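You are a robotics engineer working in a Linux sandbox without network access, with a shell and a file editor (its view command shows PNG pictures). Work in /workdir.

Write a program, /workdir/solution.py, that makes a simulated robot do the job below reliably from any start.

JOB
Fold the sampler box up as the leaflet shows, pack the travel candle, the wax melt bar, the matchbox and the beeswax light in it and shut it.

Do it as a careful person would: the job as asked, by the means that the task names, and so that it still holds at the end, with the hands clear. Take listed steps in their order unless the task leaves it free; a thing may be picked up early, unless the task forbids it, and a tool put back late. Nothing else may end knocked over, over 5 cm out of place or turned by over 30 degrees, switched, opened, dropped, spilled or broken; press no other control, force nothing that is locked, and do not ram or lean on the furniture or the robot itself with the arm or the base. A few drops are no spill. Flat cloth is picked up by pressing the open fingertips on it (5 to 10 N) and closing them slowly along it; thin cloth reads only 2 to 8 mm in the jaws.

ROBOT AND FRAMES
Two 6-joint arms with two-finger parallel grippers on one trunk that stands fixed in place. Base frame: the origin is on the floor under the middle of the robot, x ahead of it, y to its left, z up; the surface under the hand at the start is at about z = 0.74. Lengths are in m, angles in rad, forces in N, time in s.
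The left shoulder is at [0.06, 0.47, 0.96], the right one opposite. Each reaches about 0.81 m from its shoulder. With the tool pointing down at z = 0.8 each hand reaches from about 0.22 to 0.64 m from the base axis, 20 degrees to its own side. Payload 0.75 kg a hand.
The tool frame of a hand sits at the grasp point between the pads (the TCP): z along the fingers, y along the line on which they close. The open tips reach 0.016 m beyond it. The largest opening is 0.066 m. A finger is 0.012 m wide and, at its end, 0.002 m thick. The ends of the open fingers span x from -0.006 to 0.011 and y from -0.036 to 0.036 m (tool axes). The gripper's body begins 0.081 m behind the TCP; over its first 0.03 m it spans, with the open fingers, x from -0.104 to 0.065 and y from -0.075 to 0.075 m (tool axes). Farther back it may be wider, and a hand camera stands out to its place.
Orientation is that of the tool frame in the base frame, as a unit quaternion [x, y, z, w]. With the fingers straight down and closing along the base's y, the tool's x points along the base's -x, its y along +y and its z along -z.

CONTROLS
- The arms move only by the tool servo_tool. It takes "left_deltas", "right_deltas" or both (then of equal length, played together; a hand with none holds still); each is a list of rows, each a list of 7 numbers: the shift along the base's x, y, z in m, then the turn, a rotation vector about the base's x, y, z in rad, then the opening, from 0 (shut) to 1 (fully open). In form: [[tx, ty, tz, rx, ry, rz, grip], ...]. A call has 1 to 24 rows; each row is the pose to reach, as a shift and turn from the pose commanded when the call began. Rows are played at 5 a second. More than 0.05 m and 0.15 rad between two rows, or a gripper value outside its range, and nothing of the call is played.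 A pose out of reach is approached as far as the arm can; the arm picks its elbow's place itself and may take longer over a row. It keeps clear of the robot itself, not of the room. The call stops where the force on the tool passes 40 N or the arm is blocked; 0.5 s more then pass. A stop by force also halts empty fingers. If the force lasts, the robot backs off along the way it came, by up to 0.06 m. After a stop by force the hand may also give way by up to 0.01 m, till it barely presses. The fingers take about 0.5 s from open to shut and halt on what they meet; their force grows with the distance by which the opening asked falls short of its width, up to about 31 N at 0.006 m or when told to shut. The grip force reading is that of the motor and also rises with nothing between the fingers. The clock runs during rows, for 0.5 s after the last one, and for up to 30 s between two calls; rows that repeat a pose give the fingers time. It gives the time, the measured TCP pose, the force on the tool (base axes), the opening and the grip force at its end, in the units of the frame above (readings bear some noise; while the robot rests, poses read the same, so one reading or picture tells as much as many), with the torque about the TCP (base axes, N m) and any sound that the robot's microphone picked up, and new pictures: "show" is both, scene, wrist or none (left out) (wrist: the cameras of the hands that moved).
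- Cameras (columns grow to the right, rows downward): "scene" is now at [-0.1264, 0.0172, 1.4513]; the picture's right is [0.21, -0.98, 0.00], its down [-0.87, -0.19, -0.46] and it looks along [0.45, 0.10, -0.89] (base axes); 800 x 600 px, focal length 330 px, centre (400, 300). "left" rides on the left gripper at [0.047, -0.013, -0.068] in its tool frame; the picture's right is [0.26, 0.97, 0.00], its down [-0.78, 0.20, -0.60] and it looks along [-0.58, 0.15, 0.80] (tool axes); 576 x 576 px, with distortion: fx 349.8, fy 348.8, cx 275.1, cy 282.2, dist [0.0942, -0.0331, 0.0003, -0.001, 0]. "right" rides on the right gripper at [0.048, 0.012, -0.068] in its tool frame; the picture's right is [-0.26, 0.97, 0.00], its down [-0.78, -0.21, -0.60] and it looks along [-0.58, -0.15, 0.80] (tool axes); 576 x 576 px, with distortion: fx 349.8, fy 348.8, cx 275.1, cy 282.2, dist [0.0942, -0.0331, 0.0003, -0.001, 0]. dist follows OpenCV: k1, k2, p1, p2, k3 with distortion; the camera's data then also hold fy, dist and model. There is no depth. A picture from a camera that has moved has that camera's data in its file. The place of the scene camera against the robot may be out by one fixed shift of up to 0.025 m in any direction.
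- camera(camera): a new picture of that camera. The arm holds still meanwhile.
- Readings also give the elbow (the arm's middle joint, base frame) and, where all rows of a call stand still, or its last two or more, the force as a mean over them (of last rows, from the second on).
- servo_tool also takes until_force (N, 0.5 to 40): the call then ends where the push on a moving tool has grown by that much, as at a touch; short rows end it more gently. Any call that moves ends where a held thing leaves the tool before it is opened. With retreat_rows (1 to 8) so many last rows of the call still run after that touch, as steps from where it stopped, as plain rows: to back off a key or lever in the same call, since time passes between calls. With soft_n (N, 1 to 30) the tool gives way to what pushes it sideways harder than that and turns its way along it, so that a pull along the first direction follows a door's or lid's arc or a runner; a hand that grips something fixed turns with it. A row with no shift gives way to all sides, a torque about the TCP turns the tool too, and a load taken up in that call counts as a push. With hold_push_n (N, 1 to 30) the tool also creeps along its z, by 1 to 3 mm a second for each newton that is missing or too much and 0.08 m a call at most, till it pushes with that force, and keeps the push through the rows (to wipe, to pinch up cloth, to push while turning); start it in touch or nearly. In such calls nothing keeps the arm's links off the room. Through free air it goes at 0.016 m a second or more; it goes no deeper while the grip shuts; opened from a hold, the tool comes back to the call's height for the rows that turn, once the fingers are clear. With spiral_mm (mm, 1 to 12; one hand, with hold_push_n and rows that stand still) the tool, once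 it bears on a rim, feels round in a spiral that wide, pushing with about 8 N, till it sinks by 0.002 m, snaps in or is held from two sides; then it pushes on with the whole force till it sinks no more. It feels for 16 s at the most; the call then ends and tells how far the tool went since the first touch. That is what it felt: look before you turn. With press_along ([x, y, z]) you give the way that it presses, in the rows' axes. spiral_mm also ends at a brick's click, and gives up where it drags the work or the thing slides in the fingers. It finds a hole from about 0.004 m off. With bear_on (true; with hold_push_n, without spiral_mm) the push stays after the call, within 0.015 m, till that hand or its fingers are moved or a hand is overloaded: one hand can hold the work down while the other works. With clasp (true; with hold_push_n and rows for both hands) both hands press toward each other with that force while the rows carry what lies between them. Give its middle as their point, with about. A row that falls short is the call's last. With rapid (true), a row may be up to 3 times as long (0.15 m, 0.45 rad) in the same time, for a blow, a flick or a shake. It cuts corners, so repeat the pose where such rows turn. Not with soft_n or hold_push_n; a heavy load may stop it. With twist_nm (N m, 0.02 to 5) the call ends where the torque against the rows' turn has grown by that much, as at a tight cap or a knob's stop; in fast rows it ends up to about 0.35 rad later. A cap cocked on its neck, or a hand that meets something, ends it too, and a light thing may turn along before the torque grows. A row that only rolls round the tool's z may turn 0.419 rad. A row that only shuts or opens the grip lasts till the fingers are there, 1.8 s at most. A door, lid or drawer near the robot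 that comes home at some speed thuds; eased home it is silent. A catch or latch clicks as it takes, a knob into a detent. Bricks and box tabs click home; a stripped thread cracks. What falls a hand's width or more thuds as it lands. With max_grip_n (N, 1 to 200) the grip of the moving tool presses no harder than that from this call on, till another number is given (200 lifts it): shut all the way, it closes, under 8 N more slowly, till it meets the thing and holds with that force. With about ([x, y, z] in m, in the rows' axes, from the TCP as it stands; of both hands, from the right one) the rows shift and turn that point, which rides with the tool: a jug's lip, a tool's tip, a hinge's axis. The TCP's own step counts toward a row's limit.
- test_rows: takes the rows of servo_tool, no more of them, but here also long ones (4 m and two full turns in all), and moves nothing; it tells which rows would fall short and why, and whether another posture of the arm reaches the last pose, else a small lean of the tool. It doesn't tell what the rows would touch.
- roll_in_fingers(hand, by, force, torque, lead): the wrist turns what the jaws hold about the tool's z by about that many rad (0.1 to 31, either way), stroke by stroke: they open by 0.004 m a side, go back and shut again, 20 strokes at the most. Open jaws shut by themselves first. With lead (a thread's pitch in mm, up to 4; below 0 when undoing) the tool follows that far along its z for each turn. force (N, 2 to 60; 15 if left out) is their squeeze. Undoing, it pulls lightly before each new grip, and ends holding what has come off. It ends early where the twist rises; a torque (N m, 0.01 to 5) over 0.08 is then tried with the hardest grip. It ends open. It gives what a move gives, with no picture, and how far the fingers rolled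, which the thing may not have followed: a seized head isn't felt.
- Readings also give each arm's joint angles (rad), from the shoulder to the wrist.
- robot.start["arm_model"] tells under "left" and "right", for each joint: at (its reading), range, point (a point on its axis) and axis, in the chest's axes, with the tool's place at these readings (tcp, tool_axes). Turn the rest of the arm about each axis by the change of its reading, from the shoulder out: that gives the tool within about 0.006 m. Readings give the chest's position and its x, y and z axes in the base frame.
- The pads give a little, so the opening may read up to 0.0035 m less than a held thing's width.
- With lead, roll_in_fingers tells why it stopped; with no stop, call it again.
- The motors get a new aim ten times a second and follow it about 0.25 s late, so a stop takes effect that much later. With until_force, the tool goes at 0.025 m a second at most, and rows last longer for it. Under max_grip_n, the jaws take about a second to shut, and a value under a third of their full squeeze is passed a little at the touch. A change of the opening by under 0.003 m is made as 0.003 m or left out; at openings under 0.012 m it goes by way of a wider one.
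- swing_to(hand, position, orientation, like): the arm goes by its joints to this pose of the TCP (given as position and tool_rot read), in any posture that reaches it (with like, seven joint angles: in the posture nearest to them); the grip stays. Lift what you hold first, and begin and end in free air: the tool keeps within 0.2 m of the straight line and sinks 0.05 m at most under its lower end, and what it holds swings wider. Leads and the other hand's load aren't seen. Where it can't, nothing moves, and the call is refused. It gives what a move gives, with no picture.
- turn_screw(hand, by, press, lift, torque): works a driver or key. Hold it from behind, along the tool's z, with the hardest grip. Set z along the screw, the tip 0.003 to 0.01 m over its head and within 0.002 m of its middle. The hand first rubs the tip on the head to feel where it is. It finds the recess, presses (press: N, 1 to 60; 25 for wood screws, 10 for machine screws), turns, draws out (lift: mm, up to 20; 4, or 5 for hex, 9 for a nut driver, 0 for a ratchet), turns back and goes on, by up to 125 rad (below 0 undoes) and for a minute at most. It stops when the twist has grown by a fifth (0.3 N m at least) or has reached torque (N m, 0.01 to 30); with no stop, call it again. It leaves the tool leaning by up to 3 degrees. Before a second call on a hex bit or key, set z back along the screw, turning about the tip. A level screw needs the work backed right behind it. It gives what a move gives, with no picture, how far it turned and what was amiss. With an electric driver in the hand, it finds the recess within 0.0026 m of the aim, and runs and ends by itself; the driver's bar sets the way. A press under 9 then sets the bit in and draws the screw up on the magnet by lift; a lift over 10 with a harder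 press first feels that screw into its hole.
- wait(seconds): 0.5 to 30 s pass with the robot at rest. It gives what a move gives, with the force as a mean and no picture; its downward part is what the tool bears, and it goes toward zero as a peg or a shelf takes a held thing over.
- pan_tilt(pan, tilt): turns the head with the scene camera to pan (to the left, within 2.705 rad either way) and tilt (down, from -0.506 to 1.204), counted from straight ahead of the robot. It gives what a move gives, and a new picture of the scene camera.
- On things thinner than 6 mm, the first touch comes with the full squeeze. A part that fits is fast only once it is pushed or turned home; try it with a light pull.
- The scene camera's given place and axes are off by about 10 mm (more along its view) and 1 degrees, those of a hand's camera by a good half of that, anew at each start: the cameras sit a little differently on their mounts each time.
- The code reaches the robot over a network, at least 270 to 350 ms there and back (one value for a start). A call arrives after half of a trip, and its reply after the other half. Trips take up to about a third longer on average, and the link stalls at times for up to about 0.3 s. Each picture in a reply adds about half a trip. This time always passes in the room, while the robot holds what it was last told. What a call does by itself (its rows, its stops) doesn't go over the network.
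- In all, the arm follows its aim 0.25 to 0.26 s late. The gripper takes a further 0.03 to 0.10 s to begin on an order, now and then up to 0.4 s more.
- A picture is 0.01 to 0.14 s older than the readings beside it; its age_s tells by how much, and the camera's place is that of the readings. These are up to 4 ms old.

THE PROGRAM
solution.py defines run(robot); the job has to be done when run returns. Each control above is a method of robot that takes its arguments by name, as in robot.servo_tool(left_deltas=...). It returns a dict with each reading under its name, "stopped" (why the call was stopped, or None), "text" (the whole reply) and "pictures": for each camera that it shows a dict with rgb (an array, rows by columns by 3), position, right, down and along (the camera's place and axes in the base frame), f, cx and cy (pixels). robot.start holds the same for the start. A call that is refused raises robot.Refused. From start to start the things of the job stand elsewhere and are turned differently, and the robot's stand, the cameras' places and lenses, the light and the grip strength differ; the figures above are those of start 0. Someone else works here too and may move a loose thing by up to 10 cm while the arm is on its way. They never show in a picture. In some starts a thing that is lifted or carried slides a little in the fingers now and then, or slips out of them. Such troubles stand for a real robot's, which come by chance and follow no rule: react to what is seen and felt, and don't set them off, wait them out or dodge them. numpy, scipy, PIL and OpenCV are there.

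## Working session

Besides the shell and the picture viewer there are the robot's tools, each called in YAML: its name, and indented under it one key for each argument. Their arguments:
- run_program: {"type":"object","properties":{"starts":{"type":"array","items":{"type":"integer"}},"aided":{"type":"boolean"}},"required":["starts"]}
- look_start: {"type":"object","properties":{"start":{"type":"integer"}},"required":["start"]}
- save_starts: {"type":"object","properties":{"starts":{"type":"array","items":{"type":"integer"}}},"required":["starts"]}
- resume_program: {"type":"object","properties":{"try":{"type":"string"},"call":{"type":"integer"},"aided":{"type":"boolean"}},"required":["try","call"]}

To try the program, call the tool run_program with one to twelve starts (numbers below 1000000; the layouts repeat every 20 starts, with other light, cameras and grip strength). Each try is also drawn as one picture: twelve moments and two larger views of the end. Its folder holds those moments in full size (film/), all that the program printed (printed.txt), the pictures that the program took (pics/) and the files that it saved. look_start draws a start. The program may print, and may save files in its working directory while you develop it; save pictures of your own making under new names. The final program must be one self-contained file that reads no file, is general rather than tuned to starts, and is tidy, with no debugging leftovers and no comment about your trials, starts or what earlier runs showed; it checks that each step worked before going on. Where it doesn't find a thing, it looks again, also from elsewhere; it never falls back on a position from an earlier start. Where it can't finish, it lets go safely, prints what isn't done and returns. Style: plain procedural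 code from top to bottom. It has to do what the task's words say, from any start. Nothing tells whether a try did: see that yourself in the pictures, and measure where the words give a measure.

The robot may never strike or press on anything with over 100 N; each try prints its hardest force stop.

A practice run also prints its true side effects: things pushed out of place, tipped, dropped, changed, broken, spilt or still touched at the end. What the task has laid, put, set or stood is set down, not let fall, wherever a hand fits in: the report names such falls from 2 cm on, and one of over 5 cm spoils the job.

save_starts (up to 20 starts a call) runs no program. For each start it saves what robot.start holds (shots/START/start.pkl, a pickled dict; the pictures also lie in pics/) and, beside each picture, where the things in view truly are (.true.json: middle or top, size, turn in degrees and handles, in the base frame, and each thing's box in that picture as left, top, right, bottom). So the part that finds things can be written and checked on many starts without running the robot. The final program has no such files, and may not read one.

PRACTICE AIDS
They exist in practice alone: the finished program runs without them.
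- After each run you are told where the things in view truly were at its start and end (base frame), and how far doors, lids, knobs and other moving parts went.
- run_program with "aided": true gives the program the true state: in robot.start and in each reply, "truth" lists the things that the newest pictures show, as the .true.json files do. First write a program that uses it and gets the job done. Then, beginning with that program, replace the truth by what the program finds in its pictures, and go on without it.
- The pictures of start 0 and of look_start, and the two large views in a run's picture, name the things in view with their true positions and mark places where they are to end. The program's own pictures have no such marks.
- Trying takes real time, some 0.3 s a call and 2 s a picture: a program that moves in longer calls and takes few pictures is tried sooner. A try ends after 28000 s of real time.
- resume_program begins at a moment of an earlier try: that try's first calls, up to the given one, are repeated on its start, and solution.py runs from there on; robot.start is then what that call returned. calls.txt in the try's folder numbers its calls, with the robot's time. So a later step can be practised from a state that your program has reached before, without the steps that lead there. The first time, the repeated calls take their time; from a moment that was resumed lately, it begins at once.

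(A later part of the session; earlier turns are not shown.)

```bash
cd /workdir; ls; ls runs | tail -5; wc -l dev/*.py; cat dev/core.py
```

```text
dev
pics
runs
shots
solution.py
start0
039_start2
040_start2
041_start2
042_start2
043_start2
  251 dev/act.py
  119 dev/clear.py
   28 dev/common.py
  239 dev/core.py
   44 dev/dbg.py
   36 dev/ex.py
   25 dev/kin.py
   21 dev/mont.py
   61 dev/mot.py
   18 dev/t1.py
   18 dev/t10.py
   10 dev/t11.py
   21 dev/t12.py
   15 dev/t13.py
   13 dev/t14.py
   12 dev/t15.py
   18 dev/t2.py
   68 dev/t3.py
   21 dev/t4.py
   24 dev/t5.py
   31 dev/t6.py
   20 dev/t7.py
   56 dev/t8.py
   13 dev/t9.py
  355 dev/vis.py
 1537 total
import numpy as np
import cv2
from scipy.ndimage import map_coordinates
from scipy.optimize import least_squares
from scipy.spatial.transform import Rotation

HANDS = ("left", "right")
TABLE = 0.74
OPENING = 0.0659
DOWN = np.diag([-1.0, 1.0, -1.0])
UP = np.array([0.0, 0.0, 1.0])
JOINTS = [0, 1, 3, 4, 5, 6]
STIFFNESS = np.array([80.0, 220.0, 220.0, 15.0, 80.0, 12.0])
S = {}


class Failed(Exception):
    """A step could not be done."""


# ---------------------------------------------------------------- geometry

def unit(v):
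    v = np.asarray(v, float)
    return v / np.linalg.norm(v, axis=-1, keepdims=True)


def rot(vector):
    return cv2.Rodrigues(np.asarray(vector, float))[0]


def rotvec(R):
    return Rotation.from_matrix(R).as_rotvec()


def turn(axis, degrees):
    return rot(unit(axis) * np.radians(degrees))


def tool(along, x_hint):
    """Tool orientation with the fingers pointing along a direction."""
    z = unit(along)
    x = unit(np.asarray(x_hint, float) - z * (z @ x_hint))
    return np.c_[x, np.cross(z, x), z]


# ---------------------------------------------------------------- arms

def forward(hand, q):
    """Tool position and axes, joint points and joint axes for six joint angles."""
    m = S["arm"][hand]
    R, t, points, axes = np.eye(3), np.zeros(3), [], []
    for point, axis, angle in zip(m["point"], m["axis"], q - m["at"]):
        points.append(R @ point + t)
        axes.append(R @ axis)
        step = rot(axis * angle)
        t = t + R @ (point - step @ point)
        R = R @ step
    return R @ m["tcp"] + t, R @ m["axes"], np.array(points), np.array(axes)


def inverse(hand, q, p, R):
    """Joint angles near q for a tool pose, and how far they fall short."""
    low, high = S["arm"][hand]["range"].T
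    for _ in range(40):
        p1, R1, points, axes = forward(hand, q)
        error = np.r_[p - p1, 0.2 * cv2.Rodrigues(R @ R1.T)[0].ravel()]
        if np.linalg.norm(error) < 5e-5:
            break
        jac = np.vstack([np.cross(axes, p1 - points).T, 0.2 * axes.T])
        step = jac.T @ np.linalg.solve(jac @ jac.T + 1e-5 * np.eye(6), error)
        q = np.clip(q + step * min(1.0, 0.25 / (np.abs(step).max() + 1e-12)), low, high)
    return q, np.linalg.norm(error)


def joint_lead(hand, q, side):
    """How far each joint's command has to lead it against friction and sag."""
    p, _, points, axes = forward(hand, q)
    lever = 0.4 * (points[1] + points[2]) + 0.35 * (points[2] + points[4]) + 0.45 * (points[4] + p) - 2.4 * points[1]
    load = 9.81 * axes[1] @ np.cross(UP, lever)
    lead = side * np.array([0.003, 0.0085 + 0.0016 * abs(load), 0.009, 0.0032, 0.0055, 0.0033]) * S["friction"][hand]
    lead[1] -= 0.0034 * load
    return lead


def joints(hand):
    """Measured joint angles, refined by the finer pose reading."""
    q = np.array(S["reply"][hand + "_joint angles"])[JOINTS]
    R = Rotation.from_quat(S["reply"][hand + "_tool_rot"]).as_matrix()
    return inverse(hand, q, np.array(S["reply"][hand + "_position"]), R)[0]


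def true_pose(hand, q):
    p, R = forward(hand, q)[:2]
    return p + S["shift"][hand], S["twist"][hand] @ R


def pose(hand):
    """Where the tool is."""
    return true_pose(hand, joints(hand))


def goal(hand):
    """Where the tool was last sent."""
    return true_pose(hand, S["goal"][hand])


def solve(hand, q, p, R):
    return inverse(hand, q, p - S["shift"][hand], S["twist"][hand].T @ R)


def pushing(hand, where, force, torque=np.zeros(3)):
    """Where to send the tool so that, held up at a pose, its fingertips push with a force and a torque."""
    q = solve(hand, S["goal"][hand], *where[:2])[0]
    p, R, points, axes = forward(hand, q)
    return true_pose(hand, q + (np.cross(axes, p + 0.016 * R[:, 2] - points) @ force + axes @ torque) / STIFFNESS) + where[2:]


def call(name, **arguments):
    S["reply"] = {**S["reply"], **getattr(S["robot"], name)(**arguments)}
    S["calls"] += 1
    return S["reply"]


def begin(robot):
    start = robot.start
    S.update(robot=robot, reply=start, calls=0, arm={}, shift={}, twist={}, goal={}, command={}, side={},
             grip={}, mount={}, given={}, friction={}, miss={}, holding={})
    chest = np.array(start["chest position"])
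    for hand in HANDS:
        m = start["arm_model"][hand]
        S["arm"][hand] = dict(point=np.array(m["point"])[JOINTS] + chest, axis=unit(np.array(m["axis"])[JOINTS]),
                              at=np.array(m["at"])[JOINTS], range=np.array(m["range"])[JOINTS] + [0.04, -0.04],
                              tcp=np.array(m["tcp"]) + chest, axes=Rotation.from_matrix(np.array(m["tool_axes"]).T).as_matrix())
        S["shift"][hand], S["twist"][hand], S["friction"][hand] = np.zeros(3), np.eye(3), 1.0
        S["grip"][hand] = min(1.0, start[hand + "_width"] / OPENING)
        anchor(hand, np.zeros(6))
        picture, (p, R) = start["pictures"][hand], pose(hand)
        S["given"][hand] = ((picture["position"] - p) @ R, R.T @ camera_axes(picture))


def camera_axes(picture):
    return Rotation.from_matrix(np.c_[picture["right"], picture["down"], picture["along"]]).as_matrix()


def anchor(hand, side):
    """Take the measured posture as the one that the present command stands for."""
    S["side"][hand] = side
    S["goal"][hand] = q = joints(hand)
    S["command"][hand] = q + joint_lead(hand, q, side)


def between(a, b, step=0.03):
    """Poses on the straight way from a to b, without a."""
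    shift, vector = b[0] - a[0], rotvec(b[1] @ a[1].T)
    n = int(max(np.linalg.norm(shift) / step, np.linalg.norm(vector) / min(0.12, 8 * step))) + 1
    return [(a[0] + shift * k / n, rot(vector * k / n) @ a[1]) for k in range(1, n + 1)]


def plan(hand, path):
    """Joint commands for a path, each joint led by its friction in the way that it is about to go."""
    q = held = S["goal"][hand]
    side, grip, steps = S["side"][hand], S["grip"][hand], []
    for point in path:
        target, short = solve(hand, q, point[0], point[1])
        if short > 0.002:
            raise Failed(f"the {hand} hand cannot reach {np.round(point[0], 3)}")
        moving = ((np.abs(target - held) > 0.0012) | ((target - held) * side > 0)) & (hand not in S["holding"])
        side, held = np.where(moving, np.sign(target - held), side), np.where(moving, target, held)
        if not steps:
            steps.append((q + joint_lead(hand, q, side), q, side, grip))
        q, grip = target, point[2] if len(point) > 2 else grip
        steps.append((q + joint_lead(hand, q, side), q, side, grip))
    return steps


def schedule(paths):
    """Rows short enough for the controls, in which the hands pass the points of their paths together."""
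    plans = {hand: plan(hand, path) for hand, path in paths.items()}
    last, rows = {hand: (S["command"][hand], S["goal"][hand]) for hand in plans}, []
    for index in range(max(len(steps) for steps in plans.values())):
        aims, n = {hand: steps[min(index, len(steps) - 1)] for hand, steps in plans.items()}, 1
        for hand, aim in aims.items():
            (p0, R0), (p1, R1) = forward(hand, last[hand][0])[:2], forward(hand, aim[0])[:2]
            n = max(n, 1 + int(max(np.linalg.norm(p1 - p0) / 0.046, np.linalg.norm(rotvec(R1 @ R0.T)) / 0.138,
                                   np.abs(aim[0] - last[hand][0]).max() / 0.25)))
        for k in np.arange(1, n + 1) / n:
            rows.append({hand: (*[a + (b - a) * k for a, b in zip(last[hand][:2], aim)], *aim[2:]) for hand, aim in aims.items()})
        last = aims
    return rows


def drive(paths, touch=False, show=None, **options):
    """Play a path for one hand or both; with touch the arms may be left pressing on something."""
    rows = schedule(paths)
    for first in range(0, len(rows), 24):
        arguments = dict(options, **({"show": show} if show and first + 24 >= len(rows) else {}))
        for hand in paths:
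            p0, R0 = forward(hand, S["command"][hand])[:2]
            deltas = arguments[hand + "_deltas"] = []
            for row in rows[first:first + 24]:
                S["command"][hand], S["goal"][hand], S["side"][hand], S["grip"][hand] = row[hand]
                p, R = forward(hand, S["command"][hand])[:2]
                deltas.append([float(v) for v in (*(p - p0), *rotvec(R @ R0.T), S["grip"][hand])])
        if call("servo_tool", **arguments)["stopped"]:
            print("stopped:", S["reply"]["stopped"])
            for hand in HANDS:
                anchor(hand, np.zeros(6))
            return False
    S["miss"].update({hand: pose(hand)[0] - goal(hand)[0] for hand in paths})
    if not touch:
        for hand in paths:
            anchor(hand, S["side"][hand])
    return True


def move(hand, p, R=None, grip=None, step=0.03, **options):
    """Straight move of the tool."""
    start = goal(hand)
    path = between(start, (np.asarray(p, float), start[1] if R is None else R), step)
    if grip is not None:
        path = [point + (grip,) for point in path]
    return drive({hand: path}, **options)


def shift(hand, by, **options):
    return move(hand, goal(hand)[0] + by, **options)


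def place(hand, where, within=0.001):
    """Move through free air and correct what the arm missed."""
    for _ in range(4):
        move(hand, *where)
        if np.linalg.norm(pose(hand)[0] - where[0]) < within:
            break


def set_grip(hand, opening, rows=3, **options):
    return drive({hand: [goal(hand) + (opening,)] * rows}, touch=True, **options)
```

```bash
cd /workdir; cat dev/act.py
```

```text
from vis import *

# ---------------------------------------------------------------- moves in the box frame

X, Y = np.array([1.0, 0.0, 0.0]), np.array([0.0, 1.0, 0.0])


def slant(toward_x, toward_y, camera_side):
    """Tool orientation with the fingers pointing down, leaning by so many degrees toward x and y."""
    return tool([np.tan(np.radians(toward_x)), np.tan(np.radians(toward_y)), -1], camera_side)


def lean(heading, degrees):
    """Tool orientation with both fingertips level, leaning toward a heading (degrees from x) and the camera on the other side."""
    way = np.array([np.cos(np.radians(heading)), np.sin(np.radians(heading)), 0])
    return tool(polar(way, degrees - 90), -way)


def tip_corners(opening):
    half = opening * OPENING / 2
    return np.array([(x, s * y, 0.016) for x in (-0.002, 0.0079) for y in (half, half + 0.0021) for s in (1, -1)])


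def at(point, R, opening=0.0, lead=None):
    """Tool pose with the fingertips over a point of the box frame and their lowest corner at its height.

    With lead, the low corner that lies farthest that way takes the place of the tips' middle."""
    corners = tip_corners(opening) @ R.T
    offset = corners.mean(0) if lead is None else corners[(corners @ (lead - UP)).argmax()].copy()
    offset[2] = corners[:, 2].min()
    origin, axes = box_frame()
    return origin + axes @ (point - offset), axes @ R


def spot(name, point, angles):
    """Where a point of the flat blank lies in the box frame once the hinges are turned."""
    origin, axes = box_frame()
    R, t = fold({**S["angles"], **angles})
    return (R[NAMES.index(name)] @ point + t[NAMES.index(name)] - origin) @ axes


def outward(name):
    """The way from a panel's hinge to its free edge in the flat blank."""
    return np.cross(UP, PANELS[name]["axis"])


def polar(out, degrees):
    a = np.radians(degrees)
    return out * np.cos(a) + UP * np.sin(a)


def travel(hand, where, opening=None, height=0.11):
    """Go to a pose by way of a height that clears the card."""
    start, path = goal(hand), []
    way = [start] + [(np.r_[p[:2], max(p[2], TABLE + height)], R) for p, R in (start, where)] + [where]
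    for index in range(3):
        if index == 1 or abs(way[index][0][2] - way[index + 1][0][2]) > 1e-3:
            grip = S["grip"][hand] if index == 0 or opening is None else opening
            path += [point + (grip,) for point in between(way[index], way[index + 1])]
    drive({hand: path})


def push(hand, stroke, tag="", **options):
    """Play poses, each with the force (box frame) that the hand is to exert there; a holding hand pushes back."""
    axes = box_frame()[1]
    paths = {hand: [pushing(hand, where, axes @ force) for where, force in stroke]}
    for other, (held, down) in S["holding"].items():
        paths[other] = []
        for where, force in stroke:
            back = -0.8 * axes @ (force * [1, 1, 0])
            paths[other].append(pushing(other, held, back - down * UP, np.cross(where[0] - held[0], back) * UP))
    done = drive(paths, touch=True, show=S.get("show") if tag else None, **options)
    if tag:
        for hand in paths: S["rep"](hand, tag)
    return done


def hold(hand, point, R, force=14.0):
    """Press a flat panel on the table with the open fingertips."""
    travel(hand, at(point + 0.05 * UP, R, 1), 1)
    look(hand)
    place(hand, at(point + 0.004 * UP, R, 1))
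    push(hand, [(at(point, R, 1), 0 * UP), (at(point, R, 1), -force * UP)])
    S["holding"] = {hand: (at(point, R, 1), force)}


def let_go():
    holding, S["holding"] = S["holding"], {}
    for hand in holding:
        drive({hand: [pose(hand), (pose(hand)[0] + 0.03 * UP, pose(hand)[1])]})


def withdraw(hand, way):
    """Take the push off a hand and draw it away (box frame)."""
    p, R = pose(hand)
    push(hand, [((p + box_frame()[1] @ way * share, R), 0 * UP) for share in (0, 0.4, 1)])
    anchor(hand, S["side"][hand])


def press_on(hand, where, force, rounds=2, tag=""):
    """Send the tool beyond a pose by what it fell short of it."""
    axes = box_frame()[1]
    for _ in range(rounds):
        short = (where[0] - pose(hand)[0]) @ axes
        if np.linalg.norm(short) < 0.002:
            break
        force = force + np.clip(250 * short, -2, 2)
        push(hand, [(where, force)], tag)


def pry(hand, name, edge, R, bends, squeeze=6.0, lift=3.0, parts=1):
    """Crease flat card: press a fingertip against a panel's cut edge and carry the edge up by friction."""
    out, root = outward(name), PANELS[next(iter(bends))]["point"]
    start, end = np.array([S["angles"].get(key, 0.0) for key in bends]), np.array(list(bends.values()))
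    height = spot(name, edge, {})[2]

    def tip(gap, above=0.0, part=0.0):
        angles = start + part * (end - start)
        bite = np.interp(angles.sum(), (50, 90), (np.clip(height, 0, 0.008), 0.011))
        point = spot(name, edge, dict(zip(bends, angles))) - bite * polar(out, max(90, angles.sum()))
        return at(point + gap * out + above * UP, R, 1, out)

    def load(part):
        angles = start + part * (end - start)
        chord = spot(name, edge, dict(zip(bends, angles))) - root
        slope = np.degrees(np.arctan2(chord[2], chord @ out))
        return (-squeeze * np.interp(slope, (35, 70), (1, 0)) * polar(out, slope)
                + lift * np.interp((angles - start).sum(), (0, 23, 45, 70), (0, 1, 1, 0.6)) * polar(out, slope + 90))

    down = 6 * UP * (height < 0.008)
    travel(hand, tip(0.007, 0.02), 1, 0.06)
    place(hand, tip(0.007, 0.004))
    push(hand, [(tip(0.007), 0 * UP)] + [(tip(gap), share * load(0) - down) for gap, share in ((0.007, 0), (0.004, 0.2), (0, 0.6), (0, 1))], "in")
    stroke = [(tip(0), load(0) - 0.4 * down)] + [(tip(0, 0, part), load(part)) for part in np.linspace(0, 1, 4 + int((end - start).sum() / 6))[1:] ** 1.5]
    for k in np.array_split(range(len(stroke)), parts):
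        push(hand, [stroke[i] for i in k], "pried")
    withdraw(hand, 0.02 * polar(out, 45))


def sweep(hand, name, edge, R, end, force=1.5):
    """Push a lifted panel over with the shut fingers."""
    out, start = outward(name), S["angles"][name]
    face = 111.5 - np.degrees(np.arctan2(-R[:, 2] @ out, -R[2, 2]))

    def tip(angle, gap=0.0):
        point = spot(name, edge, {name: angle}) - 0.01 * polar(out, max(angle, face)) + gap * out
        return at(np.r_[point[:2], max(point[2], 0.002)], R, 0, -out)

    travel(hand, tip(start, 0.012), 0, 0.08)
    place(hand, tip(start, 0.005), 0.002)
    push(hand, [(tip(angle), force * k * polar(out, angle + 90)) for k, angle in zip(np.linspace(0, 1, 12), np.linspace(start, end, 12))], "swept")
    press_on(hand, tip(end), force * polar(out, end + 90), tag="on")
    withdraw(hand, 0.04 * polar(out, 65))


def swing_ear(hand, name, end, flip=1, side=87.0, gap=0.007):
    """Take an ear of a raised side loosely between the fingers and turn it inward about its hinge."""
    s, start = name[1], S["angles"].get(name, 0.0)
    along = -1 if name[0] == "front ear" else 1

    def fork(angle, wall, height=0.0):
        R, t = [part[NAMES.index(name)] for part in fold({**S["angles"], name: angle, ("side", s): wall})]
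        return R @ [s * (0.126 + height), along * (EAR_Y + 0.04), CARD / 2] + t, tool(-s * R[:, 0], flip * along * R[:, 1])

    rest, narrow = S["angles"]["side", s], gap / OPENING
    travel(hand, fork(start, rest, 0.035), 0.4, 0.085)
    place(hand, fork(start, rest, 0.03), 0.0015)
    drive({hand: [fork(start, rest, 0.015), fork(start, rest), fork(start, rest) + (narrow,), fork(start, side), fork(start, side)]}, touch=True)
    for part in np.array_split(np.linspace(start, end, 21), 3):
        push(hand, [(fork(angle, side), 0 * UP) for angle in part], "ear")
    back = 0.6 * end - 5
    push(hand, [(fork(angle, side), 0 * UP) for angle in np.linspace(end, back, 6)])
    drive({hand: [fork(back, rest) + (0.3,), fork(back, rest, 0.025), fork(back, rest, 0.05)]})


def drag(hand, point, R, target, force=6.0):
    """Slide the blank under the open fingertips to a place on the table."""
    travel(hand, at(point + 0.05 * UP, R, 1), 1)
    place(hand, at(point + 0.004 * UP, R, 1))
    push(hand, [(at(point, R, 1), 0 * UP), (at(point, R, 1), -force * UP), (at(point, R, 1), -force * UP)])
    (p0, R0), start = pose(hand), S["box"].copy()
    lever = p0[:2] - start[:2]
    change = np.r_[target[:2] - start[:2], (target[2] - start[2] + np.pi) % (2 * np.pi) - np.pi]
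    sent = np.zeros(3)
    for _ in range(4):
        path = []
        for k in np.linspace(0, 1, 3 + int(np.abs(change * [1, 1, 0.2]).max() / 0.012))[1:]:
            S["box"] = start + sent + k * change
            path.append(pushing(hand, at(point, R, 1), -force * UP))
        sent = sent + change
        drive({hand: path}, touch=True)
        p1, R1 = pose(hand)
        yaw = rotvec(R1 @ R0.T)[2]
        S["box"] = np.r_[p1[:2] - rot([0, 0, yaw])[:2, :2] @ lever, start[2] + yaw]
        change = np.r_[target[:2] - S["box"][:2], (target[2] - S["box"][2] + np.pi) % (2 * np.pi) - np.pi]
        if np.abs(change * [1, 1, 0.2]).max() < 0.005:
            break
    drive({hand: [pose(hand), (pose(hand)[0] + 0.03 * UP, pose(hand)[1])]})


def roll_stroke(front, bend, gap=0.0):
    """Pose and force of the hand whose leading finger pushes on the inner wall, its other one behind the front wall."""
    top = np.interp(bend, (0, 100, 180), (0, 62, 90))
    angles, slope = {"front": front, "top": top, "inner": bend - top}, front + bend
    tip = spot("inner", np.array([0, -0.1858, 0]), angles) - 0.015 * polar(-Y, max(slope, 97)) - gap * Y
    R = slant(0, min(25, 0.6 * (180 - bend)), S["near"] * X)
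    way = np.sign(R[1, 1]) * R[:, 1]
    tip = tip - 0.0021 * way * np.interp(slope, (150, 210), (1, 0))
    normal = polar(-Y, front + 90)
    width = np.clip(((tip - PANELS["front"]["point"]) @ normal + CARD / 2) / (way @ normal), 0.006, 0.046) if bend > 90 else 0.046
    origin, axes = box_frame()
    p = tip - way * width / 2 - R @ [0.003, 0, 0.016]
    return (origin + axes @ p, axes @ R, width / OPENING), polar(-Y, slope + 90)


def lever(hand, name, edge, camera_side, tilt, end, squeeze=8.0, force=12.0, parts=1, reach=0.062, level=-2.8):
    """Crease with one hand: one fingertip holds the card down while the other squeezes the panel's edge and rises."""
    out, axis = outward(name), PANELS[name]["axis"]
    rim = spot(name, edge, {})
    fulcrum = rim * [1, 1, 0] - reach * out + CARD * UP
    upright = tool(polar(unit(camera_side), -90 - tilt), camera_side)
    origin, axes = box_frame()

    def grip(lean_by, width, opening, above=0.0):
        R = turn(axis, lean_by) @ upright
        way = np.sign(R[:, 1] @ out) * R[:, 1]
        foot = R @ [0.003 + 0.005 * np.sign(tilt), 0, 0.016] - way * (width / 2 + 0.001)
        return origin + axes @ (fulcrum + above * UP - foot), axes @ R, opening

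    def load(lean_by, width, share=1.0):
        where = grip(lean_by, width, 0 if width < OPENING else 1)
        arm = origin + axes @ fulcrum - where[0] - 0.016 * where[1][:, 2]
        return pushing(hand, where, -share * force * UP, np.cross(arm, -share * force * UP))

    travel(hand, grip(level, OPENING, 1, 0.02)[:2], 1, 0.07)
    place(hand, grip(level, OPENING, 1, 0.004)[:2])
    drive({hand: [load(level, OPENING, 0), load(level, OPENING), load(level, OPENING)]}, touch=True)

    def report(tag):
        p, R = pose(hand); w = S["reply"][hand + "_width"]; way = np.sign(R[:, 1] @ axes @ out) * R[:, 1]
        tips = [(p + R @ [0.003 + 0.005 * np.sign(tilt), 0, 0.016] + s * way * w / 2 - origin) @ axes - fulcrum * [1, 1, 0] for s in (-1, 1)]
        S["note"](tag, "fulcrum/tip", *[np.round([1000 * t @ out, 1000 * t[2]], 1) for t in tips], f"w={w*1000:.1f} G={S['reply'][hand+'_finger_force']:.0f}")
    report("down")
    drive({hand: [load(level, reach)] * 4}, touch=True, max_grip_n=squeeze)
    report("squeezed")
    width = S["reply"][hand + "_width"]
    for part in np.array_split(level + (end - level) * np.linspace(0, 1, 11)[1:] ** 1.3, parts):
        drive({hand: [load(angle, width - 0.002) for angle in part]}, touch=True, show=S.get("show"))
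        report("lifted"); width = S["reply"][hand + "_width"]
    drive({hand: [load(end, width)[:2] + (width / OPENING,)] + [load(end, w)[:2] + (w / OPENING,) for w in np.linspace(width, OPENING, 5)[1:]]
           + [grip(end, OPENING, 1), grip(end - 5, OPENING, 1, 0.012), grip(end - 15, OPENING, 1, 0.06)]}, max_grip_n=200)
```

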